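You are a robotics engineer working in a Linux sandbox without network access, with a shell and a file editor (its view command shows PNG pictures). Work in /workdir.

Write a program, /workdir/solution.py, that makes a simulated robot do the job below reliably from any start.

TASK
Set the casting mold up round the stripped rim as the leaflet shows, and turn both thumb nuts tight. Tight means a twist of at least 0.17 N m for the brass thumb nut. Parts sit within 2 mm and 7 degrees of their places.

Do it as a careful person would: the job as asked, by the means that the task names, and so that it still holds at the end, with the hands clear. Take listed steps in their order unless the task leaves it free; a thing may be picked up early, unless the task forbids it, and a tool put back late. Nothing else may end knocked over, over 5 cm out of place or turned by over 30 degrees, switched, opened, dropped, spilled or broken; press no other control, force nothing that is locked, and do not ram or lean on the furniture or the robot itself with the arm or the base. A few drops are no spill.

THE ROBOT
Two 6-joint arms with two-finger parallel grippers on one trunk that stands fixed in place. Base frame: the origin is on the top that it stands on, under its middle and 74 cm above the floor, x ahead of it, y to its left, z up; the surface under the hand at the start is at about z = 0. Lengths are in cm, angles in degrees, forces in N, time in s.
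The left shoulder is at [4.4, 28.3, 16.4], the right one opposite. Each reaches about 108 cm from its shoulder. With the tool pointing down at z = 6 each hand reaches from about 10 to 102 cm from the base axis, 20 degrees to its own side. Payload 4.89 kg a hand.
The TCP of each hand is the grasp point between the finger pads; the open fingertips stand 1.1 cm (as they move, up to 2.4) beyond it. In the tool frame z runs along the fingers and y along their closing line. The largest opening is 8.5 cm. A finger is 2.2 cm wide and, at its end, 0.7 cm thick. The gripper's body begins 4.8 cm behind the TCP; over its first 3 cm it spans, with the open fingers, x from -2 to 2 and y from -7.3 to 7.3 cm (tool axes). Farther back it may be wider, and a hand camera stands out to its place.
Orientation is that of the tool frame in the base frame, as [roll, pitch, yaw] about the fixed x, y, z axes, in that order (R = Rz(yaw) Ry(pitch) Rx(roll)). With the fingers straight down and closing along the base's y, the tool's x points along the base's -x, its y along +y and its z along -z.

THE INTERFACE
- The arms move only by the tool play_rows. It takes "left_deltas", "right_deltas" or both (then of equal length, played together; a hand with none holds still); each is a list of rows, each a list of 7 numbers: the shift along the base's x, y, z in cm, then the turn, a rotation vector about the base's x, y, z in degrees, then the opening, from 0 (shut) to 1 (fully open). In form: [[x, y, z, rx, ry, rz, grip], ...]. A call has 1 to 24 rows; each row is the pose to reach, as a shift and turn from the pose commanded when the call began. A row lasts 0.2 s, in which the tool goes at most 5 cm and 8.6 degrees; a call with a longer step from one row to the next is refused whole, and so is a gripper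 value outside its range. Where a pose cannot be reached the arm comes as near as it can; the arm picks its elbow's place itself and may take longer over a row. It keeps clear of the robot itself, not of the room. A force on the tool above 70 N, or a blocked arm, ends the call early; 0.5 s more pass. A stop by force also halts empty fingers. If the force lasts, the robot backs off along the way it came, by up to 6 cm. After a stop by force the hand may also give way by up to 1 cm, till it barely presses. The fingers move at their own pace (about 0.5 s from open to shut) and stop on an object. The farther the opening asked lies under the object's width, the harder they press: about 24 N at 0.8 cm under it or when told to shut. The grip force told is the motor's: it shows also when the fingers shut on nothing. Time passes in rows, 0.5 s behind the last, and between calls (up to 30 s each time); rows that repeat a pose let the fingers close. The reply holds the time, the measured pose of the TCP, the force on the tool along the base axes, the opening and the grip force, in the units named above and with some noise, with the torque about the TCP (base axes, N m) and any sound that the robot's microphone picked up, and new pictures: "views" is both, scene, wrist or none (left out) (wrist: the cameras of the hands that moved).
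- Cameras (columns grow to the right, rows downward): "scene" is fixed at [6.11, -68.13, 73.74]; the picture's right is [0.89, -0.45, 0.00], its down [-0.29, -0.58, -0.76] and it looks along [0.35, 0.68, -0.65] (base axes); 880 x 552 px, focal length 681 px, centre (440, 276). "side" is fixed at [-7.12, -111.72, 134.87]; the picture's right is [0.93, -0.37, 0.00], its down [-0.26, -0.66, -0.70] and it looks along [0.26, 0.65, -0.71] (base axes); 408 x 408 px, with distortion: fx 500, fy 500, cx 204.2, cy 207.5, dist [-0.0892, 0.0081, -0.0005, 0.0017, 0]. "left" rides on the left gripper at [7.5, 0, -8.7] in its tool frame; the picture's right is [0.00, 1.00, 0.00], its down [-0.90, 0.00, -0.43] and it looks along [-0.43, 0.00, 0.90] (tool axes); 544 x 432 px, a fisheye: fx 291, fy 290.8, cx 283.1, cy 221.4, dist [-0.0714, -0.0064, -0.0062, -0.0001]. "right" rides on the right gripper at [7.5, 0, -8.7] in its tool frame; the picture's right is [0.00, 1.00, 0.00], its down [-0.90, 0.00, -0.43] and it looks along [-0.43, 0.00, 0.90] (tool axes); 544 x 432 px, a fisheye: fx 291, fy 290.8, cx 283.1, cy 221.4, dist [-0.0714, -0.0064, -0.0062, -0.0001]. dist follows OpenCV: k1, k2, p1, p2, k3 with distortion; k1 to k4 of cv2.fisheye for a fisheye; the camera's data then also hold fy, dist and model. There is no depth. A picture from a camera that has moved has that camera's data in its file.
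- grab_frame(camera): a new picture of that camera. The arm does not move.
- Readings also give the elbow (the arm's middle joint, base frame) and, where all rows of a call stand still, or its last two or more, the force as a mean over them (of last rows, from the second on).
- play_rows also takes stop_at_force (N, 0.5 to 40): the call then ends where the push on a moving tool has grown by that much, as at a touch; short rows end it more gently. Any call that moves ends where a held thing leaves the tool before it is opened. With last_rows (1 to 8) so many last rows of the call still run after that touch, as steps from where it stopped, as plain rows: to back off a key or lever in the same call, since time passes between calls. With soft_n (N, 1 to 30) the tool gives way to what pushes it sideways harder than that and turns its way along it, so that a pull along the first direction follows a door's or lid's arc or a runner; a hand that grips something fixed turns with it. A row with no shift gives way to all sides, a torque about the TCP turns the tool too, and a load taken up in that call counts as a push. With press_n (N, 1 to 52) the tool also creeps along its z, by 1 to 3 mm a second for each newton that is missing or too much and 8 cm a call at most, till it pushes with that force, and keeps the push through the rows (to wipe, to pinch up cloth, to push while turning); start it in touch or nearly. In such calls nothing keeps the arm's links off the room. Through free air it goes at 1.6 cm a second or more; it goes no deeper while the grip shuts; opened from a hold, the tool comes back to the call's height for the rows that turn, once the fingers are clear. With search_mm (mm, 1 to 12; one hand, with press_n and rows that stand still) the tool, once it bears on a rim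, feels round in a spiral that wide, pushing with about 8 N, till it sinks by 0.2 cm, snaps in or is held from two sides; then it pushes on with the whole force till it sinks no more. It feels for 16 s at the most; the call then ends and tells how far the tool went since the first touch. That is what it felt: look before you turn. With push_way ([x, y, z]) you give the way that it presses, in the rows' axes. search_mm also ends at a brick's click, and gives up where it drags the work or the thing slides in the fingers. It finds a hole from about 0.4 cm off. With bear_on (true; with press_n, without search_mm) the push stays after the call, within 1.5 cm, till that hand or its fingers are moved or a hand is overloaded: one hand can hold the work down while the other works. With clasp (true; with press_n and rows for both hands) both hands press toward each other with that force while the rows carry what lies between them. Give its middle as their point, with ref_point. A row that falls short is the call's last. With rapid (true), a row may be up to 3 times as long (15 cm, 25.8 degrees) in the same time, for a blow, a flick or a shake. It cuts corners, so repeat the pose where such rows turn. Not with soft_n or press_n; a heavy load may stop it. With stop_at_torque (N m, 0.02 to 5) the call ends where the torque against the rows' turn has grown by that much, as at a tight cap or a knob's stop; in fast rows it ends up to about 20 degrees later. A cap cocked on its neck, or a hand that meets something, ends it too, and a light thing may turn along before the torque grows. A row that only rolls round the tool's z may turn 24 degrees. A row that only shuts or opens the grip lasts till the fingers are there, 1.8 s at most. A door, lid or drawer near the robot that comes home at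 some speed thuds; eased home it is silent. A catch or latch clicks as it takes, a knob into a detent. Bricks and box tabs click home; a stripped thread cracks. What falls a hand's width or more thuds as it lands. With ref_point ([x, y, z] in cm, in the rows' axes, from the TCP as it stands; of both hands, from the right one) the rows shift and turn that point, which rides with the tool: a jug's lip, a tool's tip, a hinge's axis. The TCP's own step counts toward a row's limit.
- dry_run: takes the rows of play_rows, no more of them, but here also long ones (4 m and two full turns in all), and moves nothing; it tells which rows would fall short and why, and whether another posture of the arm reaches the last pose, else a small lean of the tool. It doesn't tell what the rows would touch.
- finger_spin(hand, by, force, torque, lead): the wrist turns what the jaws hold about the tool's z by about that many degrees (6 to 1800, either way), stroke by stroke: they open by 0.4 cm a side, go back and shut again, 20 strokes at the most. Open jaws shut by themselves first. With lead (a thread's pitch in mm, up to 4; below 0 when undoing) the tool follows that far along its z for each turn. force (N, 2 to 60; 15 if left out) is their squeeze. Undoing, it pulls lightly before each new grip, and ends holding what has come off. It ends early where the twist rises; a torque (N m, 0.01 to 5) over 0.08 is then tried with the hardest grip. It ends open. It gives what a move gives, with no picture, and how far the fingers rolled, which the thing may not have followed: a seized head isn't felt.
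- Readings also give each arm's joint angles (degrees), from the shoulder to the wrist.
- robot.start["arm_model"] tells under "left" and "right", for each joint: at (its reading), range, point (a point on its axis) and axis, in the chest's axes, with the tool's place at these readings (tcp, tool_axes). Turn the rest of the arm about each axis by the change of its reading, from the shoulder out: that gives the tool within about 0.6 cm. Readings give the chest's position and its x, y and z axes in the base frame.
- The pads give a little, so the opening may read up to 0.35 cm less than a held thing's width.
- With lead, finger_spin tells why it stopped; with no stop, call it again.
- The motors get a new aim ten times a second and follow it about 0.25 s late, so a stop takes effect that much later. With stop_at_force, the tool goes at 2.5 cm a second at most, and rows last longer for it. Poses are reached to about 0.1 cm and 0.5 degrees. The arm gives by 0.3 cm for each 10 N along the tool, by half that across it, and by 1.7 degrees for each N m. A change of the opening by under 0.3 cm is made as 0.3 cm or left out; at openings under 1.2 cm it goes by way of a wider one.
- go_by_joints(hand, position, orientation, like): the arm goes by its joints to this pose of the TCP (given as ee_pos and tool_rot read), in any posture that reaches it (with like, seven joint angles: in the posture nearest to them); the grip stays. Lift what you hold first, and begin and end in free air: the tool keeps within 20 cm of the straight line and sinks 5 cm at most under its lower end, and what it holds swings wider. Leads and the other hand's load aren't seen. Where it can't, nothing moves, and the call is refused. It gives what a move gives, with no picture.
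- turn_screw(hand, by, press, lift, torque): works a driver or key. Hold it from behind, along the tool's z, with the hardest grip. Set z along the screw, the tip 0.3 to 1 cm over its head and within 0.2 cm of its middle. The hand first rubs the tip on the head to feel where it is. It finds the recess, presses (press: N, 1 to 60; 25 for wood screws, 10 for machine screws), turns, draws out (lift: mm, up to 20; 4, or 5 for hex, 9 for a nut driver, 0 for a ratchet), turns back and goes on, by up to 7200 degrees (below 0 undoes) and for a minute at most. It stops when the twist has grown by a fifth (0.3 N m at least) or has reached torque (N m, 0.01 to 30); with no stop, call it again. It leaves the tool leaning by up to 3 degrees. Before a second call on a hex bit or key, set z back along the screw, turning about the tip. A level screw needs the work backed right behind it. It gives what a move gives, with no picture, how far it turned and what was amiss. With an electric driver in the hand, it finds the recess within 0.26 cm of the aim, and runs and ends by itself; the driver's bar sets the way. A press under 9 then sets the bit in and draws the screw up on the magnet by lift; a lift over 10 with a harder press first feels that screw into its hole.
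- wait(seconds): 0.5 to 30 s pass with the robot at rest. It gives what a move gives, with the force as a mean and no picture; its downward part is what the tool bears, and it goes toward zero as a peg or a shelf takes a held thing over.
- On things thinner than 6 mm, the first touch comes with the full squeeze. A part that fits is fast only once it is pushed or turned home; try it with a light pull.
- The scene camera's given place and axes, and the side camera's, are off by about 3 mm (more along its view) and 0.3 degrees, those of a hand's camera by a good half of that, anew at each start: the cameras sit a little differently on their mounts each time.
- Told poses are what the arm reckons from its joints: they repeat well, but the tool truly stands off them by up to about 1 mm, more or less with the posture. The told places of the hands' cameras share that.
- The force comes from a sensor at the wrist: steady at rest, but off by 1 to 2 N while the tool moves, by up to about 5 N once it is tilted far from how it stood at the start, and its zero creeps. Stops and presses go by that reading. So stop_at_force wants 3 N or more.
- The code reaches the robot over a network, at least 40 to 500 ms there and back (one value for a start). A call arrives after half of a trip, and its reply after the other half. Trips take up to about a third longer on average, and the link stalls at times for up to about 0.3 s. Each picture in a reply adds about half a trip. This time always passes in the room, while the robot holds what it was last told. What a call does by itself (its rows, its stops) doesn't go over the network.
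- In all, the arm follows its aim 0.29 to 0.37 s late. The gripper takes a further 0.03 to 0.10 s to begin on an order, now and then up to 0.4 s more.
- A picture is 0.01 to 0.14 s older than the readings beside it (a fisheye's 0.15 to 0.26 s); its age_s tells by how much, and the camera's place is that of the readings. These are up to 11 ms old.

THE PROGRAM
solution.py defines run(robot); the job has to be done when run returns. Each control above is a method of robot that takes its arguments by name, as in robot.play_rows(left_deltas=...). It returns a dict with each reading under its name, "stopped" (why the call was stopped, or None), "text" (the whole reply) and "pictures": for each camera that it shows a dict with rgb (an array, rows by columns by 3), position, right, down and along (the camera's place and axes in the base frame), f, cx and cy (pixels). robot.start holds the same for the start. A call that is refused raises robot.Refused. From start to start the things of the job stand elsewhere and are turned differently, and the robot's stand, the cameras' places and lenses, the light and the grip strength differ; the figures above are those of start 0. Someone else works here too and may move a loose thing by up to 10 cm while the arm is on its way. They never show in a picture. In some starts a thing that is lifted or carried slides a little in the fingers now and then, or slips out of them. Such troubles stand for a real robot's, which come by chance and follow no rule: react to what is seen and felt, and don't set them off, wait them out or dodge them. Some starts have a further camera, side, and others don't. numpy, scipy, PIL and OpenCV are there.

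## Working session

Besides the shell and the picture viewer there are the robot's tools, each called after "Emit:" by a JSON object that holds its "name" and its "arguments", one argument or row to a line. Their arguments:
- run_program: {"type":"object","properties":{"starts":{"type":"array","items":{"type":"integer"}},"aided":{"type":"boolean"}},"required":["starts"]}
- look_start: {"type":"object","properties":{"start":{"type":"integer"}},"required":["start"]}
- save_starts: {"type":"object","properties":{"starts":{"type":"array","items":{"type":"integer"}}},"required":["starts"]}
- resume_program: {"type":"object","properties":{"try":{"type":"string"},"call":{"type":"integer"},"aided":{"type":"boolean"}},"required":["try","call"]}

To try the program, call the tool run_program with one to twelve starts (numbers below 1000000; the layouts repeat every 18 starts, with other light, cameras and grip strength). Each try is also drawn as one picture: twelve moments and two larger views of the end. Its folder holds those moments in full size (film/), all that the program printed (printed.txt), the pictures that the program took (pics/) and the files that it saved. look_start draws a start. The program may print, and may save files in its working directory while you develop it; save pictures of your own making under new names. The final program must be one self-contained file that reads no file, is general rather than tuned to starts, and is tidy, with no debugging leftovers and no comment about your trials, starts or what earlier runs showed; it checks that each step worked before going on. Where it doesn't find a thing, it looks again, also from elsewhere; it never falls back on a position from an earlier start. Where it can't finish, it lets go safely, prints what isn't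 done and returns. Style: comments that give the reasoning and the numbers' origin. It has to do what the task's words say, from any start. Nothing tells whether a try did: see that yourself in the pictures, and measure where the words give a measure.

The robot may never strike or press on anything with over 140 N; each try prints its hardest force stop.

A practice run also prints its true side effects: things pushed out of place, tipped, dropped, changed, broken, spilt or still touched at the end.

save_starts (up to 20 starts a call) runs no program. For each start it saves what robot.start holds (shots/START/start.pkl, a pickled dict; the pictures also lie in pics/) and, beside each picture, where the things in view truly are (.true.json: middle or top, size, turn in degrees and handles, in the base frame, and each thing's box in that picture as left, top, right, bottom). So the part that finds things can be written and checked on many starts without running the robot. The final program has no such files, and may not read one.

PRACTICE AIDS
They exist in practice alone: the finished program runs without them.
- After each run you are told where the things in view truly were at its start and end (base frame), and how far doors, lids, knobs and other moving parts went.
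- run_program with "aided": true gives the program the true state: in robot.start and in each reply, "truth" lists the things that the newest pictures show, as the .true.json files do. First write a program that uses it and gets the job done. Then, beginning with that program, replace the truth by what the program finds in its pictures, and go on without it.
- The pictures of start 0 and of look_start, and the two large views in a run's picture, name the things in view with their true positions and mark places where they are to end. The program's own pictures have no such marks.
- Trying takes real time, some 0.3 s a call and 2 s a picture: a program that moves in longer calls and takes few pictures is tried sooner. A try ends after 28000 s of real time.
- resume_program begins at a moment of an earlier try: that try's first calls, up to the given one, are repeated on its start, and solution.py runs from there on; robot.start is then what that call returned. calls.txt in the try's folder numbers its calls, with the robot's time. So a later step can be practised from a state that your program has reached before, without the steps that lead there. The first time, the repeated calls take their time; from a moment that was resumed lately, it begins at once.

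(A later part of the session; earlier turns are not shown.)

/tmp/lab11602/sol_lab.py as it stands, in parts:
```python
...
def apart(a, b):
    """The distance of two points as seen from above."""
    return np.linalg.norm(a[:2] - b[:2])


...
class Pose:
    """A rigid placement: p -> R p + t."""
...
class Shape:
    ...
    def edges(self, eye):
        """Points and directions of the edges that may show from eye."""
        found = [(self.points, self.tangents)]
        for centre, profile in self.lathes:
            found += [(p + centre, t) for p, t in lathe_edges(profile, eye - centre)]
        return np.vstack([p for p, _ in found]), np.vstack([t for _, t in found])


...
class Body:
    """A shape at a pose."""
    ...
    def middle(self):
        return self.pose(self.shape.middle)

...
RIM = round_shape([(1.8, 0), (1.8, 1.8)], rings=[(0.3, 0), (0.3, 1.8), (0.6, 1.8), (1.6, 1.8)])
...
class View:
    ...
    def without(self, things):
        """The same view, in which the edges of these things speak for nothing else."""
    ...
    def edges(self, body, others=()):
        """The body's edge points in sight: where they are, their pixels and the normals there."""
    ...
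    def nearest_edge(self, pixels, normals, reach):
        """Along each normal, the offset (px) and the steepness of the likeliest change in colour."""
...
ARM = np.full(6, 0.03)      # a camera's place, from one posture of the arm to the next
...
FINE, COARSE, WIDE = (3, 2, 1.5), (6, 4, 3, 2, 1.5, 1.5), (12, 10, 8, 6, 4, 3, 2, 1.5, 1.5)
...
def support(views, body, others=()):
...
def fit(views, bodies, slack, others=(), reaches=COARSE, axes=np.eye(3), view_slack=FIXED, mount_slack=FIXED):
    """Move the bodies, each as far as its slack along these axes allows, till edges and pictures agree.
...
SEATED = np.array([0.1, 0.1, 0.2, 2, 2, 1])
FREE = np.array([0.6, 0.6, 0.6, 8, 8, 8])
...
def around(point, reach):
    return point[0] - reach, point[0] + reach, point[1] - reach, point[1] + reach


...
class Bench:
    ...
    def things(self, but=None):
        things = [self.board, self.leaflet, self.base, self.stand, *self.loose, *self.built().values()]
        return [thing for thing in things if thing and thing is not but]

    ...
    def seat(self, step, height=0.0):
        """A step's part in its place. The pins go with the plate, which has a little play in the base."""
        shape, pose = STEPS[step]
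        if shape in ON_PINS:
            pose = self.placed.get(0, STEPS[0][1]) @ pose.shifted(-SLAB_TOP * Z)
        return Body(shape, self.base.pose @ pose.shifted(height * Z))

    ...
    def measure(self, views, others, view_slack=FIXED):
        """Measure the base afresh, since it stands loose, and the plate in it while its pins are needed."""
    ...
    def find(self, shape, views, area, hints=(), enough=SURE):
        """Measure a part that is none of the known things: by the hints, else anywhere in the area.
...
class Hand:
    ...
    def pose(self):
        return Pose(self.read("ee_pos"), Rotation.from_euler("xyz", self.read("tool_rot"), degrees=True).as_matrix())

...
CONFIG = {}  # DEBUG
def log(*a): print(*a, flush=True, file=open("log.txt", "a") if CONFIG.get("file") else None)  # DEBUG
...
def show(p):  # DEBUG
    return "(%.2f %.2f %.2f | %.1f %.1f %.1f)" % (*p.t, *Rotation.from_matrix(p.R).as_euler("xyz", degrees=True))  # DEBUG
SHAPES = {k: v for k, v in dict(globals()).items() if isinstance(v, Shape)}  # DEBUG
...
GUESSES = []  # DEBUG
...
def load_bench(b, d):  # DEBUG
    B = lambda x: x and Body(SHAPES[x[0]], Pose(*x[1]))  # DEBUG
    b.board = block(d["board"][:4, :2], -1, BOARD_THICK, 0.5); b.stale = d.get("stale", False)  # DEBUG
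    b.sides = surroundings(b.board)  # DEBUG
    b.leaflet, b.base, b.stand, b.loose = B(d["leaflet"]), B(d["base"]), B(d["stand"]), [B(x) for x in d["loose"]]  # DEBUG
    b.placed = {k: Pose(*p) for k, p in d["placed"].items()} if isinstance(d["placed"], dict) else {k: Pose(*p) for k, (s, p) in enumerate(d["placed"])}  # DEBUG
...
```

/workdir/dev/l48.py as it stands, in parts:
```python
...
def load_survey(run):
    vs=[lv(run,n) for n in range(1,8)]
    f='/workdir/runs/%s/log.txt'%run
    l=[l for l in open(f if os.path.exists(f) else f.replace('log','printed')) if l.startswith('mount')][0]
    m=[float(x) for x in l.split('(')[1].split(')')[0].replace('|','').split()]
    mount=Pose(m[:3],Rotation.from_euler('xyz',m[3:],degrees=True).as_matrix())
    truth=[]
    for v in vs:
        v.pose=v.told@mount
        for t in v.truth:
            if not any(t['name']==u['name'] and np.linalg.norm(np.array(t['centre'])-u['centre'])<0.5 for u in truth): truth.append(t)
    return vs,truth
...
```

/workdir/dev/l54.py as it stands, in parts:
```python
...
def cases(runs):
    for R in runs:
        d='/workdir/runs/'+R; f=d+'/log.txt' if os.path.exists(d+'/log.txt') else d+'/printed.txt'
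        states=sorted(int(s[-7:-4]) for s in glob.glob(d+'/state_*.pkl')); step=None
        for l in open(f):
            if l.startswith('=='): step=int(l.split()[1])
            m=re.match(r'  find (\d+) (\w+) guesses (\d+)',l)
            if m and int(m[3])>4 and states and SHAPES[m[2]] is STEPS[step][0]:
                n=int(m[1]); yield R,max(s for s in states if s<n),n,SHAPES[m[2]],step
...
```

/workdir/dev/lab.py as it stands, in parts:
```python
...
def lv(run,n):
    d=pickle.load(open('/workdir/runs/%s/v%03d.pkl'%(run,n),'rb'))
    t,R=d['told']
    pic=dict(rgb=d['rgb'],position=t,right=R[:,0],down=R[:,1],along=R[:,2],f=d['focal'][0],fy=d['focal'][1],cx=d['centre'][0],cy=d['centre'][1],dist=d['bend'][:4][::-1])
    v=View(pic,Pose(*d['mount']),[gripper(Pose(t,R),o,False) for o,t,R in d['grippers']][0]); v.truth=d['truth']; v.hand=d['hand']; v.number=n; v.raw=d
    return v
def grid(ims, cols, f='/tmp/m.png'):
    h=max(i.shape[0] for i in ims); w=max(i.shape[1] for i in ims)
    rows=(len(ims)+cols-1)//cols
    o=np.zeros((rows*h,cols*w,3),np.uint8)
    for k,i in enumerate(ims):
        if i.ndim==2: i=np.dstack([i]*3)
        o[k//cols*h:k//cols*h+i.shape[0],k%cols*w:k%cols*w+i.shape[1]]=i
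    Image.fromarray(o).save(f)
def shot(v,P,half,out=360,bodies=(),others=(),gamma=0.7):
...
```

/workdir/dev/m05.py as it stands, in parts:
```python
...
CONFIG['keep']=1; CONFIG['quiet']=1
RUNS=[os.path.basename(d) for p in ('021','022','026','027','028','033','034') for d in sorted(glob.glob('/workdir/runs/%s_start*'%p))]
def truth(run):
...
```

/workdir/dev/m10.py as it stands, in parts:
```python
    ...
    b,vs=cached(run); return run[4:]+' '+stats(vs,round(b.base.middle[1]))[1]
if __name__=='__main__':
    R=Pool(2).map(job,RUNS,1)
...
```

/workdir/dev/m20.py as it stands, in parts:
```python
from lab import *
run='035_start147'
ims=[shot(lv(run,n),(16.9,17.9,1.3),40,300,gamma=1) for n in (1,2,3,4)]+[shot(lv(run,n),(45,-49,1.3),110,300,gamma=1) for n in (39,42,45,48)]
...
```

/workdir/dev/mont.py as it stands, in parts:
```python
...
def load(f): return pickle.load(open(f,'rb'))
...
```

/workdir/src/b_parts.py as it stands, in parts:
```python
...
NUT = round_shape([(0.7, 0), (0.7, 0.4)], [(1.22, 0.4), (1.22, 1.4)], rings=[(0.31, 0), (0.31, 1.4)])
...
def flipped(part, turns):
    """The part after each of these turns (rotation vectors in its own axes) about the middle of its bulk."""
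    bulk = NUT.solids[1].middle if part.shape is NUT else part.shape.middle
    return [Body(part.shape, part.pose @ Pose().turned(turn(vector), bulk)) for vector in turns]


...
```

View /tmp/m.png

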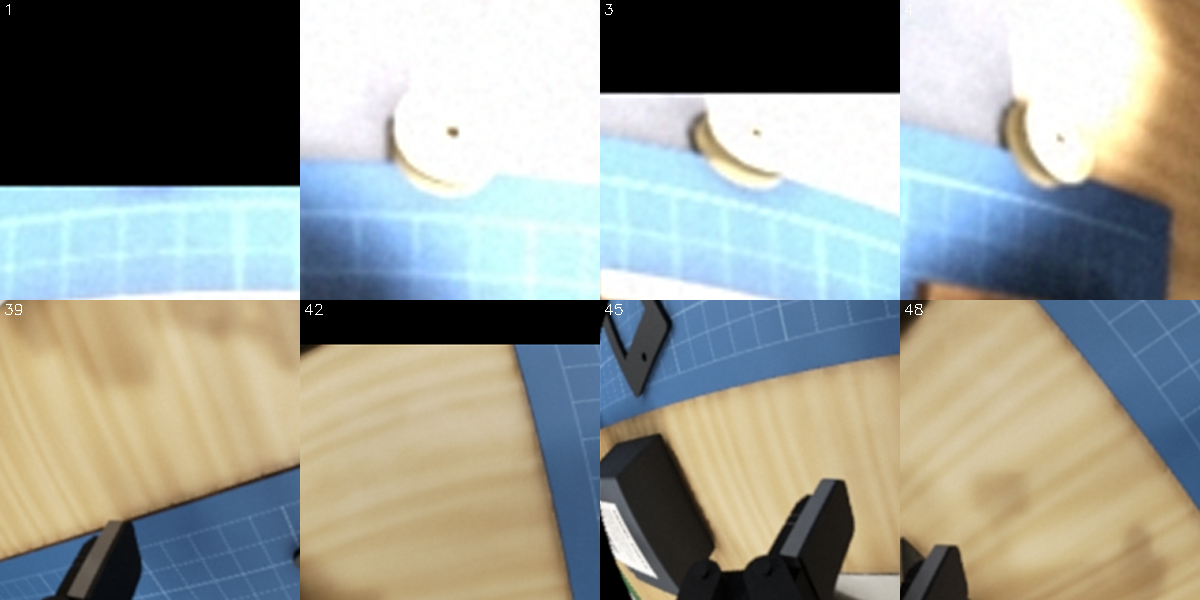

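```bash
cd /workdir; cat src/c_vision.py
```

```text
# ---------------------------------------------------------------------------
# Measuring: a shape's edges are laid over the pictures and moved till they fit
# ---------------------------------------------------------------------------

def indices(pixels):
    return tuple(np.rint(pixels[..., k]).astype(int) for k in (1, 0))


class View:
    """One picture of a hand's fisheye camera."""

    def __init__(self, picture, mount, own_hand):
        self.image = np.asarray(picture["rgb"], np.float32)
        axes = np.array([picture["right"], picture["down"], picture["along"]]).T
        self.told = Pose(picture["position"], Rotation.from_matrix(axes).as_matrix())
        self.pose = self.told @ mount
        self.focal = np.array([picture["f"], picture.get("fy", picture["f"])])
        self.centre = np.array([picture["cx"], picture["cy"]])
        self.bend = np.r_[np.array(picture["dist"])[::-1], 1.0]
        self.own_hand = own_hand
        self.taken = np.zeros(self.image.shape[:2], np.uint8)

    def without(self, things):
        """The same view, in which the edges of these things speak for nothing else."""
        view = copy.copy(self)
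        view.taken = self.taken.copy()
        for thing in things:
            _, pixels, normals = self.edges(thing, things)
            ends = pixels[:, None] + normals[:, None, ::-1] * ((-4, 4), (4, -4))
            cv2.polylines(view.taken, np.rint(16 * ends).astype(np.int32), False, 1, 2, shift=4)
        return view

    def project(self, points):
        p = (points - self.pose.t) @ self.pose.R
        off = np.sqrt(p[..., 0] ** 2 + p[..., 1] ** 2) + 1e-9
        theta = np.minimum(np.arctan2(off, p[..., 2]), 1.3)
        return self.centre + self.focal * p[..., :2] * (theta * np.polyval(self.bend, theta ** 2) / off)[..., None]

    def within(self, pixels, border=4):
        """Inside the picture and its round field, which is 282 px in radius."""
        size = np.array(self.image.shape[1::-1])
        return (((pixels > border) & (pixels < size - 1 - border)).all(-1)
                & (np.linalg.norm(pixels - self.centre, axis=-1) < 276 - border))

    def sees(self, points, bodies=()):
        seen = self.within(self.project(points))
        sight = points - self.pose.t
        for body in (self.own_hand, *bodies):
            seen[seen] = body.entry(self.pose.t, unit(sight[seen])) > np.linalg.norm(sight[seen], axis=1)
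        return seen

    def rays(self, pixels):
        slope = (pixels - self.centre) / self.focal
        angles = np.linspace(0, 1.3, 50)
        theta = np.interp(np.linalg.norm(slope, axis=-1), angles * np.polyval(self.bend, angles ** 2), angles)
        return np.c_[unit(slope) * np.sin(theta)[:, None], np.cos(theta)] @ self.pose.R.T

    def sample(self, pixels):
        pixels = pixels.astype(np.float32)
        return cv2.remap(self.image, pixels[..., 0], pixels[..., 1], cv2.INTER_LINEAR,
                         borderMode=cv2.BORDER_REPLICATE)

    def edges(self, body, others=()):
        """The body's edge points in sight: where they are, their pixels and the normals there."""
        points, tangents = body.shape.edges(body.pose.inv()(self.pose.t))
        points, tangents = body.pose(points), tangents @ body.pose.R.T
        seen = self.sees(points, (body, *others))
        points, tangents = points[seen], tangents[seen]
        pixels = self.project(points)
        along = self.project(points + 0.01 * tangents) - pixels
        # An edge that points at the camera has no length in the picture.
        full = 0.01 * self.focal[0] / np.linalg.norm(points - self.pose.t, axis=1)
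        keep = (np.linalg.norm(along, axis=1) > 0.2 * full) & (self.taken[indices(pixels)] == 0)
        return points[keep], pixels[keep], unit(along[keep])[:, ::-1] * (-1, 1)

    def nearest_edge(self, pixels, normals, reach):
        """Along each normal, the offset (px) and the steepness of the likeliest change in colour."""
        steps = np.arange(-reach - 1.5, reach + 1.51, 0.25)
        line = pixels[:, None] + steps[:, None] * normals[:, None]
        aside = 0.7 * normals[:, None, ::-1] * (-1, 1)
        profile = (self.sample(line - aside) + self.sample(line) + self.sample(line + aside)) / 3
        slope = 4 * np.linalg.norm(ndimage.gaussian_filter1d(profile, 2.5, axis=1, order=1), axis=2)
        mid = slope[:, 6:-6]
        peaks = (mid >= slope[:, 5:-7]) & (mid >= slope[:, 7:-5])
        merit = np.sqrt(mid) * peaks * np.exp(-0.5 * (steps[6:-6] / (0.9 * reach)) ** 2)
        best, rows = merit.argmax(1) + 6, np.arange(len(pixels))
        a, b, c = (slope[rows, best + k] for k in (-1, 0, 1))
        offset = steps[best] + 0.25 * np.clip(0.5 * (a - c) / np.minimum(a - 2 * b + c, -1e-6), -1, 1)
        return offset, b * peaks.any(1)


def crowded(pixels, normals):
    """Edges with a parallel one under 2.5 px away: blur runs the two together."""
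    gap = pixels[:, None] - pixels
    across = np.abs((gap * normals[:, None]).sum(2))
    close = ((gap ** 2).sum(2) < 20) & (np.abs(normals @ normals.T) > 0.95)
    return (close & (across > 0.8) & (across < 2.5)).any(1)


# How far each of a pose's six numbers (shift, then turn) is expected to be off before a fit.
FIXED = np.full(6, 1e-4)
ARM = np.full(6, 0.03)      # a camera's place, from one posture of the arm to the next
MOUNT = np.full(6, 0.2)     # a camera on its mount, as the robot's description gives it

# How far (px) each round of a fit looks for edges: from a guess good to 0.15 cm, to 0.4 cm and to 0.8 cm.
FINE, COARSE, WIDE = (3, 2, 1.5), (6, 4, 3, 2, 1.5, 1.5), (12, 10, 8, 6, 4, 3, 2, 1.5, 1.5)


class Support(typing.NamedTuple):
    """Of a body's edge points in sight, so many lie within 0.8 px of an edge in the pictures,
    and so many of the others where those are burnt out to white."""
    good: int
    seen: int
    burnt: int

    @property
    def share(self):
        """0.6 to 0.95 for a thing in its true place, under 0.45 by chance."""
        return self.good / (self.seen + 5)

    @property
    def margin(self):
        """To compare poses that differ in a few edges only: one that can't show counts neither for nor against."""
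        return self.good - 0.4 * (self.seen - self.burnt)


def support(views, body, others=()):
    counts = np.zeros(3, int)
    for view in views:
        _, pixels, normals = view.edges(body, others)
        if len(pixels):
            offset, steepness = view.nearest_edge(pixels, normals, 1.5)
            good, burnt = (np.abs(offset) < 0.8) & (steepness > 2.5), view.sample(pixels[None])[0].min(1) > 250
            counts += good.sum(), len(good), (burnt & ~good).sum()
    return Support(*counts)


def fit(views, bodies, slack, others=(), reaches=COARSE, axes=np.eye(3), view_slack=FIXED, mount_slack=FIXED):
    """Move the bodies, each as far as its slack along these axes allows, till edges and pictures agree.

    The views may give a little too. Returns what all of them gave alike: the error of the camera's mount.
    """
    body_starts, view_starts = [Body(b.shape, b.pose) for b in bodies], [v.pose for v in views]
    spread = np.concatenate([*slack, *[view_slack] * len(views), mount_slack])
    steps = np.zeros((len(bodies) + len(views) + 1, 6))
    for reach in reaches:
        rows, misses, weights = [np.zeros((0, steps.size))], [[]], [[]]
        for (k, view), (j, body) in itertools.product(enumerate(views), enumerate(bodies)):
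            points, pixels, normals = view.edges(body, [b for b in (*bodies, *others) if b is not body])
            if len(points) < 3:
                continue
            offset, steepness = view.nearest_edge(pixels, normals, reach)
            # How far each edge moves along its normal (px) when its point moves 1 cm along x, y or z.
            moved = view.project(points[:, None] + 0.01 * np.eye(3)) - pixels[:, None]
            pull = 100 * (moved * normals[:, None]).sum(2)
            row = np.zeros((len(points), len(steps), 6))
            row[:, j] = np.c_[pull @ axes, np.radians(np.cross(points - body.middle, pull)) @ axes]
            row[:, -1] = row[:, len(bodies) + k] = -np.c_[
                pull @ view.pose.R, np.radians(np.cross(points - view.pose.t, pull)) @ view.pose.R]
            rows.append(row.reshape(len(points), -1))
            misses.append(offset)
            # Grain makes slopes of up to about 2 levels a pixel.
            weights.append(np.clip((steepness - 2) / 6, 0, 1) * np.where(crowded(pixels, normals), 0.2, 1))
        rows, misses, weights = np.vstack(rows), np.concatenate(misses), np.concatenate(weights)
        change = np.zeros(steps.size)
        for _ in range(6):
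            # Neighbouring points err together, so each counts as good to 0.7 px only; far ones fade out.
            w = weights / (1 + ((misses - rows @ change) / (0.35 * reach)) ** 2) ** 2 / 0.7 ** 2
            change = np.linalg.solve(rows.T @ (rows * w[:, None]) + np.diag(spread ** -2.0),
                                     rows.T @ (w * misses) - steps.ravel() / spread ** 2)
        steps += change.reshape(steps.shape)
        for body, start, step in zip(bodies, body_starts, steps):
            body.pose = start.pose.turned(turn(axes @ step[3:]), start.middle).shifted(axes @ step[:3])
        for view, start, step in zip(views, view_starts, steps[len(bodies):] + steps[-1]):
            view.pose = start @ Pose(step[:3], turn(step[3:]))
    return Pose(steps[-1, :3], turn(steps[-1, 3:]))
```

```bash
cd /workdir/dev; cat > m21.py <<'E'
from lab import *
import re
from multiprocessing import Pool
CONFIG['quiet']=1
def bold(views,body,others):
    out=np.zeros(5)
    for v in views:
        _,px,n=v.edges(body,others)
        if len(px):
            o,s=v.nearest_edge(px,n,1.5); g=np.abs(o)<0.8
            out+=[(g&(s>t)).sum() for t in (2.5,6,10,15)]+[len(px)]
    return (out[:4]/(out[4]+5)).round(2)
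def job(run):
    res=[]; state=None; last=None
    for l in open('/workdir/runs/%s/log.txt'%run):
        if m:=re.match(r'== \d+ .* view (\d+)',l): state=int(m[1])
        if m:=re.match(r'  find (\d+) (\w+)',l): last=last if False else (int(m[1]),m[2])
        if (m:=re.match(r'  part \((.*) \| (.*)\) over seat (.*)',l)) and last:
            try:
                d=pickle.load(open('/workdir/runs/%s/state_%03d.pkl'%(run,state),'rb'))
                if d['board'] is None: continue
                b=Bench(); load_bench(b,d)
                P=Pose(np.array(m[1].split(),float),Rotation.from_euler('xyz',np.array(m[2].split(),float),degrees=True).as_matrix())
                part=Body(SHAPES[last[1]],P); vs=[lv(run,last[0]+k) for k in range(3)]
            except Exception as e: continue
            others=[t for t in b.things(b.leaflet) if not (t.shape is part.shape and apart(t.middle,part.middle)<3)]
            res.append((run,last,m[3].strip(),bold([v.without(others) for v in vs],part,others)))
    return res
if __name__=='__main__':
    runs=[os.path.basename(d) for p in ('027','028','033','035') for d in sorted(glob.glob('/workdir/runs/%s_start*'%p)) if os.path.exists(d+'/log.txt')]
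    R=sum(Pool(2).map(job,runs,1),[]); pickle.dump(R,open('/tmp/bold.pkl','wb'))
    for sh in sorted({r[1][1] for r in R}):
        rs=[r for r in R if r[1][1]==sh]; A=np.array([r[3] for r in rs])
        print(sh,len(rs),'min',A.min(0),'p5',np.percentile(A,5,axis=0).round(2),'med',np.median(A,0))
        for r in sorted(rs,key=lambda r:r[3][2])[:3]: print('    ',r)
E
time python3 m21.py
```

```text
CONE 69 min [0.65 0.6  0.6  0.5 ] p5 [0.69 0.68 0.64 0.56] med [0.82 0.81 0.79 0.74]
     ('028_start55', (91, 'CONE'), 'inf', array([0.69, 0.6 , 0.6 , 0.52]))
     ('033_start64', (57, 'CONE'), '0.04', array([0.69, 0.67, 0.61, 0.5 ]))
     ('033_start65', (56, 'CONE'), 'inf', array([0.65, 0.64, 0.61, 0.55]))
DOME 121 min [0.54 0.54 0.54 0.52] p5 [0.75 0.74 0.68 0.61] med [0.9  0.9  0.89 0.87]
     ('033_start64', (27, 'DOME'), 'inf', array([0.54, 0.54, 0.54, 0.54]))
     ('033_start65', (27, 'DOME'), 'inf', array([0.64, 0.58, 0.58, 0.54]))
     ('027_start101', (27, 'DOME'), 'inf', array([0.7 , 0.61, 0.61, 0.61]))
FRAME 61 min [0.63 0.59 0.54 0.4 ] p5 [0.72 0.7  0.6  0.51] med [0.84 0.83 0.79 0.71]
     ('033_start62', (131, 'FRAME'), '0.04', array([0.63, 0.59, 0.54, 0.47]))
     ('033_start62', (127, 'FRAME'), 'inf', array([0.75, 0.72, 0.58, 0.4 ]))
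     ('028_start56', (98, 'FRAME'), '0.04', array([0.7 , 0.65, 0.6 , 0.52]))
LONG_WALL 160 min [0.52 0.51 0.49 0.46] p5 [0.64 0.63 0.62 0.58] med [0.87 0.86 0.83 0.8 ]
     ('033_start62', (77, 'LONG_WALL'), 'inf', array([0.52, 0.51, 0.49, 0.47]))
     ('028_start57', (138, 'LONG_WALL'), 'inf', array([0.62, 0.58, 0.51, 0.46]))
     ('028_start57', (135, 'LONG_WALL'), 'inf', array([0.6 , 0.58, 0.56, 0.54]))
NUT 174 min [0.58 0.53 0.52 0.51] p5 [0.71 0.69 0.66 0.63] med [0.835 0.825 0.8   0.76 ]
     ('033_start62', (138, 'NUT'), '0.60', array([0.58, 0.53, 0.52, 0.51]))
     ('033_start64', (167, 'NUT'), '0.67', array([0.58, 0.55, 0.54, 0.51]))
     ('028_start56', (117, 'NUT'), '0.64', array([0.65, 0.6 , 0.57, 0.55]))
PLATE 61 min [0.53 0.5  0.43 0.33] p5 [0.55 0.53 0.49 0.43] med [0.72 0.71 0.68 0.62]
     ('033_start62', (22, 'PLATE'), 'inf', array([0.54, 0.5 , 0.43, 0.33]))
     ('033_start69', (19, 'PLATE'), 'inf', array([0.56, 0.53, 0.44, 0.37]))
     ('033_start62', (32, 'PLATE'), '0.12', array([0.53, 0.51, 0.49, 0.45]))
RIM 69 min [0.52 0.5  0.44 0.4 ] p5 [0.65 0.63 0.59 0.56] med [0.86 0.85 0.8  0.76]
     ('033_start62', (53, 'RIM'), '0.19', array([0.52, 0.5 , 0.44, 0.4 ]))
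     ('035_start120', (44, 'RIM'), '0.15', array([0.59, 0.58, 0.56, 0.51]))
     ('028_start56', (43, 'RIM'), 'inf', array([0.65, 0.61, 0.58, 0.56]))
SHORT_WALL 133 min [0.64 0.61 0.6  0.59] p5 [0.72 0.7  0.69 0.65] med [0.85 0.82 0.8  0.77]
     ('033_start64', (63, 'SHORT_WALL'), 'inf', array([0.64, 0.61, 0.6 , 0.59]))
     ('027_start103', (53, 'SHORT_WALL'), 'inf', array([0.67, 0.67, 0.67, 0.63]))
     ('028_start59', (114, 'SHORT_WALL'), '0.02', array([0.7 , 0.68, 0.67, 0.67]))
real	0m42.846s
user	1m15.180s
sys	0m2.822s
```

```bash
cd /workdir/dev; cat > m22.py <<'E'
from lab import *
from m21 import bold
CONFIG['keep']=1; CONFIG['quiet']=1
run='035_start147'
d=pickle.load(open('/workdir/runs/%s/state_033.pkl'%run,'rb')); b=Bench(); load_bench(b,d)
part=[p for p in b.loose if p.shape is RIM][0]; b.loose.remove(part)
for n in (39,42,45,48):
    vs=[lv(run,n+k) for k in range(3)]; GUESSES.clear()
    f,share=b.find(RIM,vs,around(part.middle,13.8),[([part],FREE)])
    rest=[v.without(b.things()) for v in vs]
    for g in sorted(GUESSES,key=lambda g:-g[1])[:4]:
        print(n,np.round(g[:4],2),g[5].middle.round(1),'t%.0f'%g[5].pose.tilt,bold(rest,g[5],b.things(b.leaflet)))
    part=f or part
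E
time python3 m22.py
```

```text
39 [1.16 0.67 0.99 0.  ] [ 55.7 -61.5   1.7] t109 [0.67 0.55 0.52 0.52]
39 [1.16 0.67 0.99 1.  ] [ 56.7 -61.8   0.9] t109 [0.66 0.58 0.56 0.56]
39 [1.16 0.66 0.99 1.  ] [ 55.3 -61.9   0.7] t109 [0.67 0.59 0.57 0.56]
39 [1.14 0.64 0.98 1.  ] [ 54.9 -61.9   0.7] t109 [0.64 0.58 0.55 0.55]
42 [1.26 0.77 0.99 1.  ] [ 55.7 -61.2   1.6] t128 [0.77 0.74 0.71 0.71]
42 [1.22 0.75 0.94 2.  ] [ 50.9 -54.    7.7] t52 [0.75 0.69 0.68 0.68]
42 [1.22 0.74 0.95 2.  ] [ 49.9 -57.    6.9] t128 [0.74 0.72 0.71 0.71]
42 [1.21 0.74 0.93 2.  ] [ 49.3 -58.1   5.4] t128 [0.74 0.73 0.72 0.71]
45 [1.29 0.8  0.98 0.  ] [ 51.2 -57.8   2.1] t43 [0.82 0.73 0.7  0.7 ]
45 [1.29 0.8  0.98 0.  ] [ 51.2 -57.8   2.1] t43 [0.81 0.73 0.7  0.69]
45 [1.28 0.8  0.97 2.  ] [ 51.4 -57.5   2.3] t43 [0.8  0.72 0.7  0.69]
45 [1.28 0.78 0.99 2.  ] [ 51.9 -57.3   5. ] t137 [0.76 0.73 0.73 0.7 ]
48 [1.29 0.81 0.96 2.  ] [ 51.6 -57.4   2.8] t47 [0.81 0.75 0.73 0.73]
48 [1.28 0.79 0.99 2.  ] [ 49.4 -56.9   6. ] t133 [0.79 0.76 0.74 0.74]
48 [1.23 0.75 0.97 2.  ] [ 49.6 -53.8   9.3] t133 [0.75 0.72 0.71 0.71]
48 [1.17 0.75 0.84 2.  ] [ 48.2 -45.1   7.9] t96 [0.75 0.69 0.69 0.69]
real	0m59.760s
user	0m58.341s
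sys	0m1.046s
```

```bash
cd /workdir/dev; cat > m23.py <<'E'
from lab import *
CONFIG['keep']=1; CONFIG['quiet']=1; CONFIG['flips']=1
run='035_start111'
d=pickle.load(open('/workdir/runs/%s/state_108.pkl'%run,'rb')); b=Bench(); load_bench(b,d)
part=[p for p in b.loose if p.shape is NUT][0]; b.loose.remove(part)
vs=[lv(run,109+k) for k in range(3)]
b.measure(vs,[part],ARM)
f,share=b.find(NUT,vs,around(part.middle,13.8),[([b.seat(11,h) for h in (0,0.6)],SEATED),([part],FREE)])
print(show(f.pose),share)
up=flipped(f,[180*X])[0]; others=b.things(b.leaflet)
print(support(vs,f,others),support(vs,up,others))
ims=[shot(v,f.middle,45,300,[x],others,gamma=1) for x in (f,up) for v in vs]
ims+=[shot(lv('035_start147',n),(51.2,-57.8,2.1),70,300,gamma=1) for n in (45,46,47)]
grid(ims,3)
E
python3 m23.py; grep -n "NUT" ../src/b_parts.py; grep -n "def flipped" -A6 ../src/*.py
```

```text
  base 109 (38.10 -8.93 0.63 | -0.0 0.0 -89.5) 0.82
    flip NUT [(1, 7.01, 104.0), (178, 7.4, 107.4)]
    flip NUT [(1, 7.02, 102.6), (178, 7.41, 102.6)]
(38.17 -15.95 8.84 | -178.3 -0.8 -89.5) 0.7106017191977078
Support(good=np.int64(303), seen=np.int64(430), burnt=np.int64(0)) Support(good=np.int64(244), seen=np.int64(271), burnt=np.int64(0))
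110:NUT = round_shape([(0.7, 0), (0.7, 0.4)], [(1.22, 0.4), (1.22, 1.4)], rings=[(0.31, 0), (0.31, 1.4)])
111:ROUND, WALLS, ON_PINS = (CONE, RIM, NUT, DOME), (LONG_WALL, SHORT_WALL), (DOME, RIM, CONE)
196:    NUT: Kind("nut", 2.4, 0.4, ANY, STUD_TOP - WALL_TOP - FRAME_THICK, (Z, X, -Z),
216:         *((NUT, level(x, 0, WALL_TOP + FRAME_THICK)) for x in (-STUD_X, STUD_X))]
221:    bulk = NUT.solids[1].middle if part.shape is NUT else part.shape.middle
../src/b_parts.py:219:def flipped(part, turns):
../src/b_parts.py-220-    """The part after each of these turns (rotation vectors in its own axes) about the middle of its bulk."""
../src/b_parts.py-221-    bulk = NUT.solids[1].middle if part.shape is NUT else part.shape.middle
../src/b_parts.py-222-    return [Body(part.shape, part.pose @ Pose().turned(turn(vector), bulk)) for vector in turns]
../src/b_parts.py-223-
../src/b_parts.py-224-
../src/b_parts.py-225-def twins(part):
```

View /tmp/m.png

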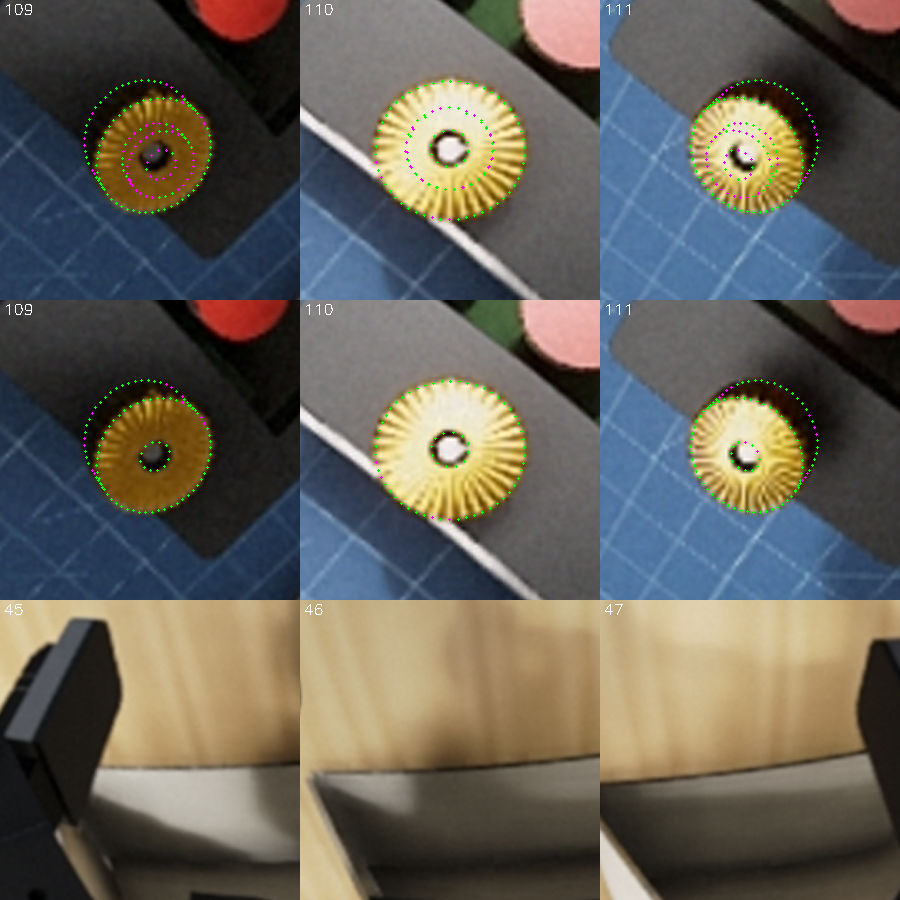

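```bash
cd /workdir/dev; cat > m24.py <<'E'
from lab import *
import re
from multiprocessing import Pool
CONFIG['quiet']=1
def job(run):
    res=[]; state=None; last=None
    for l in open('/workdir/runs/%s/log.txt'%run):
        if m:=re.match(r'== \d+ .* view (\d+)',l): state=int(m[1])
        if m:=re.match(r'  find (\d+) (\w+)',l): last=(int(m[1]),m[2])
        if (m:=re.match(r'  part \((.*) \| (.*)\) over seat (.*)',l)) and last and last[1] in ('NUT','RIM'):
            try:
                d=pickle.load(open('/workdir/runs/%s/state_%03d.pkl'%(run,state),'rb'))
                b=Bench(); load_bench(b,d)
                P=Pose(np.array(m[1].split(),float),Rotation.from_euler('xyz',np.array(m[2].split(),float),degrees=True).as_matrix())
                part=Body(SHAPES[last[1]],P); vs=[lv(run,last[0]+k) for k in range(3)]
            except Exception as e: continue
            others=[t for t in b.things(b.leaflet) if not (t.shape is part.shape and apart(t.middle,part.middle)<3)]
            if part.middle[2]>3 and part.shape is NUT:
                b.measure(vs,[part],ARM); others=[t for t in b.things(b.leaflet) if not (t.shape is part.shape and apart(t.middle,part.middle)<3)]
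            vs=[v.without(others) for v in vs]; fit(vs,[part],[SEATED],others,FINE)
            ways=sorted(flipped(part,[0*Z,180*X]),key=lambda w:w.pose.tilt)
            res.append((run,last,round(part.pose.tilt),round(part.middle[2],1),[tuple(map(int,support(vs,w,others))) for w in ways]))
    return res
if __name__=='__main__':
    runs=[os.path.basename(d) for p in ('026','027','028','033','035') for d in sorted(glob.glob('/workdir/runs/%s_start*'%p)) if os.path.exists(d+'/log.txt')]
    R=sum(Pool(2).map(job,runs,1),[]); pickle.dump(R,open('/tmp/flip.pkl','wb'))
    for sh in ('NUT','RIM'):
        rs=[r for r in R if r[1][1]==sh]
        dm=lambda r,k: round((r[4][1][0]-k*(r[4][1][1]-r[4][1][2]))-(r[4][0][0]-k*(r[4][0][1]-r[4][0][2])))
        rs.sort(key=lambda r:-dm(r,0.4)); print(sh,len(rs))
        for r in [r for k,r in enumerate(rs) if r[2]>60 or dm(r,0.4)>-25][:45]: print('  ',r[0],r[1][0],'t',r[2],'z',r[3],r[4],'d.4',dm(r,0.4),'d.5',dm(r,0.5),'d.6',dm(r,0.6))
E
time python3 m24.py
```

```text
  base 124 (38.29 -9.01 0.62 | -0.0 -0.0 -90.1) 0.76
  base 127 (38.23 -8.91 0.61 | -0.1 -0.0 -89.6) 0.71
  base 105 (38.19 -3.85 0.56 | -0.0 0.0 -89.4) 0.74
  base 134 (38.29 -8.95 0.62 | 0.0 0.0 -89.7) 0.71
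  base 108 (38.09 -3.67 0.56 | -0.1 0.0 -88.7) 0.73
  base 137 (38.24 -8.95 0.65 | -0.0 -0.0 -90.0) 0.79
  base 121 (38.10 -3.70 0.61 | -0.0 -0.0 -88.7) 0.71
  base 124 (38.02 -3.72 0.64 | -0.0 -0.0 -89.1) 0.76
  base 90 (38.22 -4.08 0.62 | 0.0 -0.0 -91.0) 0.79
  base 87 (38.27 -4.19 0.56 | -0.0 0.0 -90.0) 0.76
  base 93 (38.13 -3.93 0.61 | -0.1 -0.1 -90.3) 0.76
  base 90 (38.21 -4.09 0.57 | -0.1 -0.1 -89.6) 0.82
  base 100 (38.16 -3.94 0.62 | -0.0 -0.0 -90.2) 0.81
  base 103 (38.15 -3.96 0.62 | -0.0 -0.0 -90.5) 0.86
  base 97 (38.18 -4.09 0.56 | -0.0 0.0 -89.6) 0.80
  base 100 (38.14 -4.09 0.57 | -0.0 0.0 -89.9) 0.82
  base 87 (38.23 -3.90 0.59 | 0.0 -0.0 -89.7) 0.80
  base 92 (38.17 -4.12 0.64 | -0.0 -0.0 -89.9) 0.81
  base 90 (38.12 -3.78 0.59 | -0.0 -0.0 -89.0) 0.76
  base 95 (38.13 -4.08 0.59 | 0.0 -0.0 -89.3) 0.80
  base 97 (38.10 -3.79 0.59 | 0.0 -0.0 -88.9) 0.77
  base 102 (38.19 -4.06 0.59 | -0.0 -0.0 -89.4) 0.83
  base 100 (38.08 -3.81 0.61 | -0.0 0.0 -89.2) 0.78
  base 105 (38.01 -4.17 0.62 | -0.1 -0.0 -90.4) 0.77
  base 87 (38.23 -4.10 0.58 | -0.0 -0.0 -90.0) 0.74
  base 90 (38.15 -4.02 0.57 | -0.0 -0.1 -89.5) 0.74
  base 97 (38.16 -4.00 0.59 | -0.0 0.0 -89.5) 0.80
  base 114 (38.32 -3.97 0.60 | -0.0 0.0 -90.1) 0.76
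  base 100 (38.10 -4.01 0.60 | -0.0 0.0 -90.0) 0.83
  base 117 (38.21 -3.84 0.59 | -0.0 -0.0 -89.4) 0.78
  base 124 (38.27 -3.83 0.60 | -0.0 0.1 -89.4) 0.79
  base 87 (38.29 -4.01 0.59 | 0.0 -0.0 -90.0) 0.81
  base 127 (38.20 -3.87 0.65 | -0.0 -0.0 -89.6) 0.83
  base 90 (38.20 -3.91 0.62 | -0.1 -0.1 -89.4) 0.75
  base 97 (38.20 -3.92 0.64 | -0.0 -0.0 -89.3) 0.79
  base 87 (38.25 -3.96 0.61 | 0.0 -0.1 -90.2) 0.78
  base 100 (38.16 -3.95 0.66 | -0.0 0.0 -89.6) 0.84
  base 90 (38.20 -3.90 0.60 | -0.1 -0.0 -89.7) 0.83
  base 97 (38.26 -3.94 0.61 | -0.0 -0.0 -89.7) 0.74
  base 130 (38.33 -4.10 0.59 | -0.0 0.0 -89.7) 0.76
  base 100 (38.24 -3.94 0.63 | -0.0 -0.0 -89.9) 0.80
  base 133 (38.21 -3.99 0.57 | -0.1 -0.1 -89.0) 0.79
  base 140 (38.18 -4.01 0.57 | -0.1 0.0 -88.9) 0.82
  base 152 (38.23 -4.17 0.61 | -0.0 -0.0 -90.3) 0.78
  base 143 (38.14 -4.02 0.60 | -0.0 0.0 -89.2) 0.84
  base 155 (38.12 -4.06 0.58 | -0.0 -0.1 -89.6) 0.78
  base 162 (38.14 -4.06 0.61 | -0.0 0.0 -89.6) 0.81
  base 165 (38.11 -4.09 0.63 | -0.0 -0.0 -90.0) 0.85
  base 107 (38.24 -4.01 0.57 | -0.0 0.0 -90.1) 0.69
  base 117 (38.21 -3.94 0.58 | 0.0 -0.0 -90.0) 0.72
  base 111 (38.13 -3.84 0.60 | -0.0 -0.0 -87.0) 0.77
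  base 120 (38.06 -3.83 0.56 | -0.1 -0.0 -88.8) 0.69
  base 114 (37.99 -3.71 0.59 | -0.0 -0.0 -86.3) 0.75
  base 127 (38.06 -3.84 0.59 | 0.0 -0.0 -88.9) 0.72
  base 127 (37.98 -3.71 0.64 | -0.0 0.0 -86.3) 0.79
  base 130 (38.02 -3.86 0.66 | -0.0 0.0 -89.2) 0.77
  base 130 (37.94 -3.72 0.66 | -0.0 0.0 -86.6) 0.84
  base 154 (38.39 -4.08 0.61 | 0.0 0.0 -89.6) 0.84
  base 157 (38.38 -4.04 0.57 | -0.0 -0.0 -89.2) 0.81
  base 120 (38.29 -4.04 0.58 | -0.0 0.0 -89.9) 0.81
  base 123 (38.14 -3.89 0.58 | -0.1 -0.1 -88.7) 0.80
  base 164 (38.31 -4.03 0.58 | -0.0 -0.0 -89.2) 0.77
  base 167 (38.06 -4.21 0.61 | -0.0 0.0 -90.6) 0.78
  base 130 (38.13 -3.89 0.58 | -0.0 0.0 -88.6) 0.78
  base 133 (38.07 -3.92 0.62 | -0.0 0.0 -89.0) 0.86
  base 117 (38.25 -4.00 0.59 | 0.0 0.0 -90.1) 0.77
  base 138 (38.10 -3.82 0.61 | 0.0 0.0 -90.7) 0.69
  base 120 (38.19 -3.90 0.59 | -0.0 -0.0 -89.4) 0.79
  base 141 (37.97 -3.70 0.58 | -0.1 -0.0 -90.2) 0.75
  base 127 (38.19 -3.93 0.59 | -0.0 -0.0 -89.5) 0.83
  base 148 (38.05 -3.78 0.60 | 0.0 0.0 -90.4) 0.71
  base 130 (38.13 -3.91 0.60 | -0.0 0.0 -89.8) 0.83
  base 151 (38.00 -3.78 0.63 | -0.0 -0.0 -90.6) 0.73
  base 117 (38.39 -8.94 0.60 | -0.0 0.0 -90.2) 0.80
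  base 120 (38.31 -8.78 0.59 | -0.1 -0.0 -89.5) 0.77
  base 167 (38.19 -3.91 0.59 | -0.0 0.0 -89.7) 0.69
  base 127 (38.31 -8.80 0.60 | -0.0 0.0 -89.6) 0.76
  base 170 (38.08 -3.77 0.58 | -0.1 -0.0 -89.2) 0.75
  base 130 (38.27 -8.86 0.61 | -0.0 0.0 -89.8) 0.79
  base 177 (38.17 -3.81 0.63 | -0.0 -0.0 -89.2) 0.68
  base 180 (38.11 -3.82 0.67 | -0.0 -0.0 -89.5) 0.73
  base 120 (38.26 -3.94 0.60 | -0.0 0.0 -89.6) 0.70
  base 123 (38.19 -3.81 0.59 | -0.1 0.0 -89.2) 0.68
  base 108 (38.21 -3.98 0.58 | -0.0 0.0 -92.3) 0.76
  base 111 (38.12 -3.85 0.55 | -0.1 -0.1 -91.8) 0.76
  base 130 (38.22 -3.85 0.62 | 0.0 -0.0 -89.3) 0.71
  base 133 (38.15 -3.87 0.66 | -0.0 -0.0 -89.5) 0.71
  base 118 (38.05 -3.85 0.58 | -0.1 -0.0 -92.0) 0.80
  base 121 (38.00 -3.87 0.64 | -0.0 -0.0 -92.4) 0.84
  base 104 (38.19 -4.06 0.62 | -0.0 0.0 -90.4) 0.81
  base 107 (38.18 -4.02 0.58 | -0.0 0.0 -90.0) 0.79
  base 108 (38.29 -4.02 0.61 | -0.1 0.0 -89.2) 0.72
  base 111 (38.21 -3.90 0.58 | -0.1 -0.0 -88.7) 0.80
  base 120 (38.24 -4.00 0.60 | -0.0 0.0 -90.1) 0.86
  base 118 (38.16 -3.93 0.58 | -0.1 0.0 -88.7) 0.77
  base 123 (38.11 -4.08 0.61 | -0.1 0.0 -90.9) 0.81
  base 121 (38.12 -3.94 0.62 | -0.0 -0.0 -88.9) 0.80
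  base 126 (38.32 -4.01 0.57 | -0.0 0.0 -89.7) 0.76
  base 129 (38.17 -3.89 0.59 | -0.1 -0.1 -89.1) 0.79
  base 90 (38.24 -9.06 0.61 | -0.0 0.0 -90.1) 0.80
  base 93 (38.10 -8.92 0.61 | -0.1 -0.0 -89.3) 0.79
  base 136 (38.19 -3.86 0.59 | -0.0 0.0 -88.9) 0.77
  base 139 (38.13 -3.90 0.64 | -0.0 0.0 -89.3) 0.81
  base 106 (38.13 -8.90 0.61 | 0.0 0.0 -89.4) 0.83
  base 109 (38.10 -8.93 0.63 | -0.0 0.0 -89.5) 0.82
  base 93 (38.21 -4.04 0.62 | -0.0 -0.0 -89.8) 0.73
  base 112 (38.08 -8.93 0.65 | 0.0 0.0 -89.5) 0.81
  base 115 (38.10 -8.94 0.67 | -0.0 -0.1 -89.6) 0.85
  base 96 (38.14 -3.94 0.62 | -0.1 -0.1 -89.3) 0.76
  base 103 (38.12 -3.97 0.63 | -0.0 -0.0 -89.3) 0.76
  base 106 (38.08 -3.99 0.66 | -0.0 -0.0 -89.6) 0.79
  base 90 (38.32 -9.08 0.61 | 0.0 -0.0 -90.2) 0.79
  base 93 (38.25 -9.00 0.58 | -0.1 -0.0 -89.5) 0.78
  base 111 (38.25 -8.91 0.64 | -0.0 -0.0 -89.9) 0.78
  base 100 (38.22 -9.02 0.60 | -0.0 0.0 -89.7) 0.77
  base 114 (38.17 -8.89 0.60 | -0.0 0.0 -89.4) 0.80
  base 103 (38.20 -9.00 0.62 | -0.0 -0.0 -89.9) 0.79
  base 121 (38.23 -8.85 0.59 | -0.0 -0.0 -89.5) 0.77
  base 124 (38.10 -8.93 0.60 | -0.1 -0.0 -90.2) 0.75
NUT 187
   028_start56 107 t 179 z 7.8 [(149, 214, 0), (247, 340, 0)] d.4 48 d.5 35 d.6 22
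   028_start55 165 t 2 z 7.7 [(174, 194, 0), (228, 327, 24)] d.4 10 d.5 0 d.6 -11
   035_start111 109 t 178 z 8.1 [(183, 203, 0), (246, 340, 0)] d.4 8 d.5 -6 d.6 -19
   035_start111 93 t 2 z 7.8 [(167, 187, 0), (233, 335, 0)] d.4 7 d.5 -8 d.6 -23
   027_start103 98 t 2 z 1.4 [(251, 278, 0), (318, 435, 0)] d.4 4 d.5 -12 d.6 -27
   027_start101 97 t 1 z 8.3 [(202, 222, 0), (259, 356, 0)] d.4 3 d.5 -10 d.6 -23
   027_start103 88 t 1 z 1.3 [(257, 272, 0), (320, 431, 10)] d.4 3 d.5 -12 d.6 -26
   033_start66 118 t 1 z 8.3 [(200, 221, 0), (256, 353, 0)] d.4 3 d.5 -10 d.6 -23
   027_start100 100 t 1 z 8.3 [(196, 225, 0), (246, 351, 5)] d.4 2 d.5 -10 d.6 -23
   035_start111 102 t 1 z 1.4 [(258, 272, 0), (326, 436, 0)] d.4 2 d.5 -14 d.6 -30
   027_start106 100 t 2 z 7.7 [(174, 208, 0), (229, 344, 1)] d.4 1 d.5 -12 d.6 -26
   033_start68 118 t 2 z 8.3 [(186, 228, 0), (237, 353, 0)] d.4 1 d.5 -12 d.6 -24
   028_start55 152 t 2 z 8.3 [(184, 219, 0), (226, 342, 19)] d.4 0 d.5 -10 d.6 -20
   028_start60 123 t 2 z 7.7 [(171, 204, 0), (227, 344, 0)] d.4 0 d.5 -14 d.6 -28
   027_start104 93 t 1 z 1.3 [(260, 272, 0), (323, 431, 0)] d.4 -1 d.5 -16 d.6 -32
   028_start55 155 t 1 z 7.7 [(171, 194, 0), (221, 335, 13)] d.4 -1 d.5 -14 d.6 -27
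   028_start55 162 t 2 z 8.3 [(199, 222, 0), (248, 353, 5)] d.4 -1 d.5 -14 d.6 -27
   035_start111 115 t 2 z 7.7 [(175, 206, 0), (227, 339, 0)] d.4 -1 d.5 -14 d.6 -28
   033_start69 139 t 2 z 7.7 [(172, 201, 0), (226, 342, 0)] d.4 -2 d.5 -16 d.6 -31
   035_start111 112 t 2 z 7.7 [(187, 207, 0), (238, 340, 1)] d.4 -2 d.5 -15 d.6 -28
   027_start100 93 t 2 z 7.7 [(185, 204, 0), (237, 343, 1)] d.4 -3 d.5 -17 d.6 -31
   028_start61 117 t 1 z 8.3 [(181, 217, 0), (227, 351, 12)] d.4 -3 d.5 -15 d.6 -27
   028_start61 120 t 2 z 7.7 [(165, 192, 0), (214, 334, 12)] d.4 -3 d.5 -16 d.6 -29
   035_start120 103 t 2 z 8.3 [(194, 225, 0), (238, 350, 7)] d.4 -3 d.5 -15 d.6 -27
   027_start104 100 t 2 z 7.7 [(183, 199, 0), (237, 343, 0)] d.4 -4 d.5 -18 d.6 -32
   035_start111 106 t 2 z 8.3 [(199, 218, 0), (247, 348, 0)] d.4 -4 d.5 -17 d.6 -30
   027_start101 90 t 2 z 7.7 [(180, 202, 0), (227, 344, 13)] d.4 -5 d.5 -18 d.6 -30
   027_start103 92 t 1 z 8.3 [(186, 221, 0), (235, 359, 4)] d.4 -5 d.5 -18 d.6 -31
   027_start104 90 t 1 z 7.8 [(157, 196, 0), (207, 333, 0)] d.4 -5 d.5 -18 d.6 -32
   027_start106 83 t 1 z 1.3 [(255, 271, 0), (311, 434, 11)] d.4 -5 d.5 -20 d.6 -35
   028_start59 154 t 2 z 8.3 [(197, 224, 0), (239, 357, 16)] d.4 -5 d.5 -16 d.6 -28
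   028_start60 133 t 2 z 7.7 [(173, 207, 0), (221, 346, 6)] d.4 -5 d.5 -18 d.6 -32
   033_start65 130 t 2 z 8.3 [(187, 228, 0), (231, 351, 0)] d.4 -5 d.5 -18 d.6 -30
   033_start69 129 t 1 z 7.8 [(174, 193, 0), (224, 334, 3)] d.4 -5 d.5 -19 d.6 -33
   035_start111 90 t 1 z 8.4 [(184, 218, 0), (233, 353, 0)] d.4 -5 d.5 -18 d.6 -32
   027_start103 102 t 2 z 8.4 [(197, 216, 0), (242, 346, 3)] d.4 -6 d.5 -18 d.6 -31
   027_start107 100 t 3 z 7.7 [(181, 207, 0), (226, 342, 7)] d.4 -6 d.5 -19 d.6 -32
   028_start55 148 t 1 z 1.3 [(252, 271, 0), (306, 434, 12)] d.4 -6 d.5 -22 d.6 -37
   028_start59 157 t 2 z 7.7 [(153, 212, 0), (193, 350, 22)] d.4 -6 d.5 -18 d.6 -30
   033_start67 104 t 1 z 8.3 [(164, 219, 0), (214, 358, 0)] d.4 -6 d.5 -20 d.6 -33
   027_start105 124 t 2 z 8.3 [(202, 218, 0), (246, 347, 1)] d.4 -7 d.5 -20 d.6 -33
   027_start103 105 t 2 z 7.8 [(189, 205, 0), (235, 342, 2)] d.4 -8 d.5 -22 d.6 -35
   027_start104 97 t 2 z 8.3 [(194, 219, 0), (237, 347, 0)] d.4 -8 d.5 -21 d.6 -34
   028_start59 167 t 3 z 7.8 [(181, 214, 0), (220, 348, 17)] d.4 -8 d.5 -20 d.6 -31
   028_start61 123 t 1 z 1.3 [(256, 272, 0), (308, 436, 15)] d.4 -8 d.5 -22 d.6 -37
RIM 77
   033_start64 40 t 152 z 2.2 [(320, 620, 0), (312, 367, 0)] d.4 93 d.5 118 d.6 144
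   028_start56 40 t 143 z 2.4 [(417, 679, 0), (392, 428, 0)] d.4 75 d.5 100 d.6 126
   027_start105 40 t 179 z 1.6 [(445, 662, 3), (387, 398, 0)] d.4 46 d.5 72 d.6 99
   033_start64 43 t 91 z 2.3 [(308, 575, 1), (279, 403, 0)] d.4 39 d.5 56 d.6 74
   027_start105 43 t 90 z 2.4 [(415, 572, 0), (332, 418, 0)] d.4 -21 d.5 -6 d.6 9
   028_start56 43 t 91 z 2.3 [(392, 502, 0), (375, 595, 0)] d.4 -54 d.5 -64 d.6 -73
real	0m25.748s
user	0m48.409s
sys	0m0.669s
```

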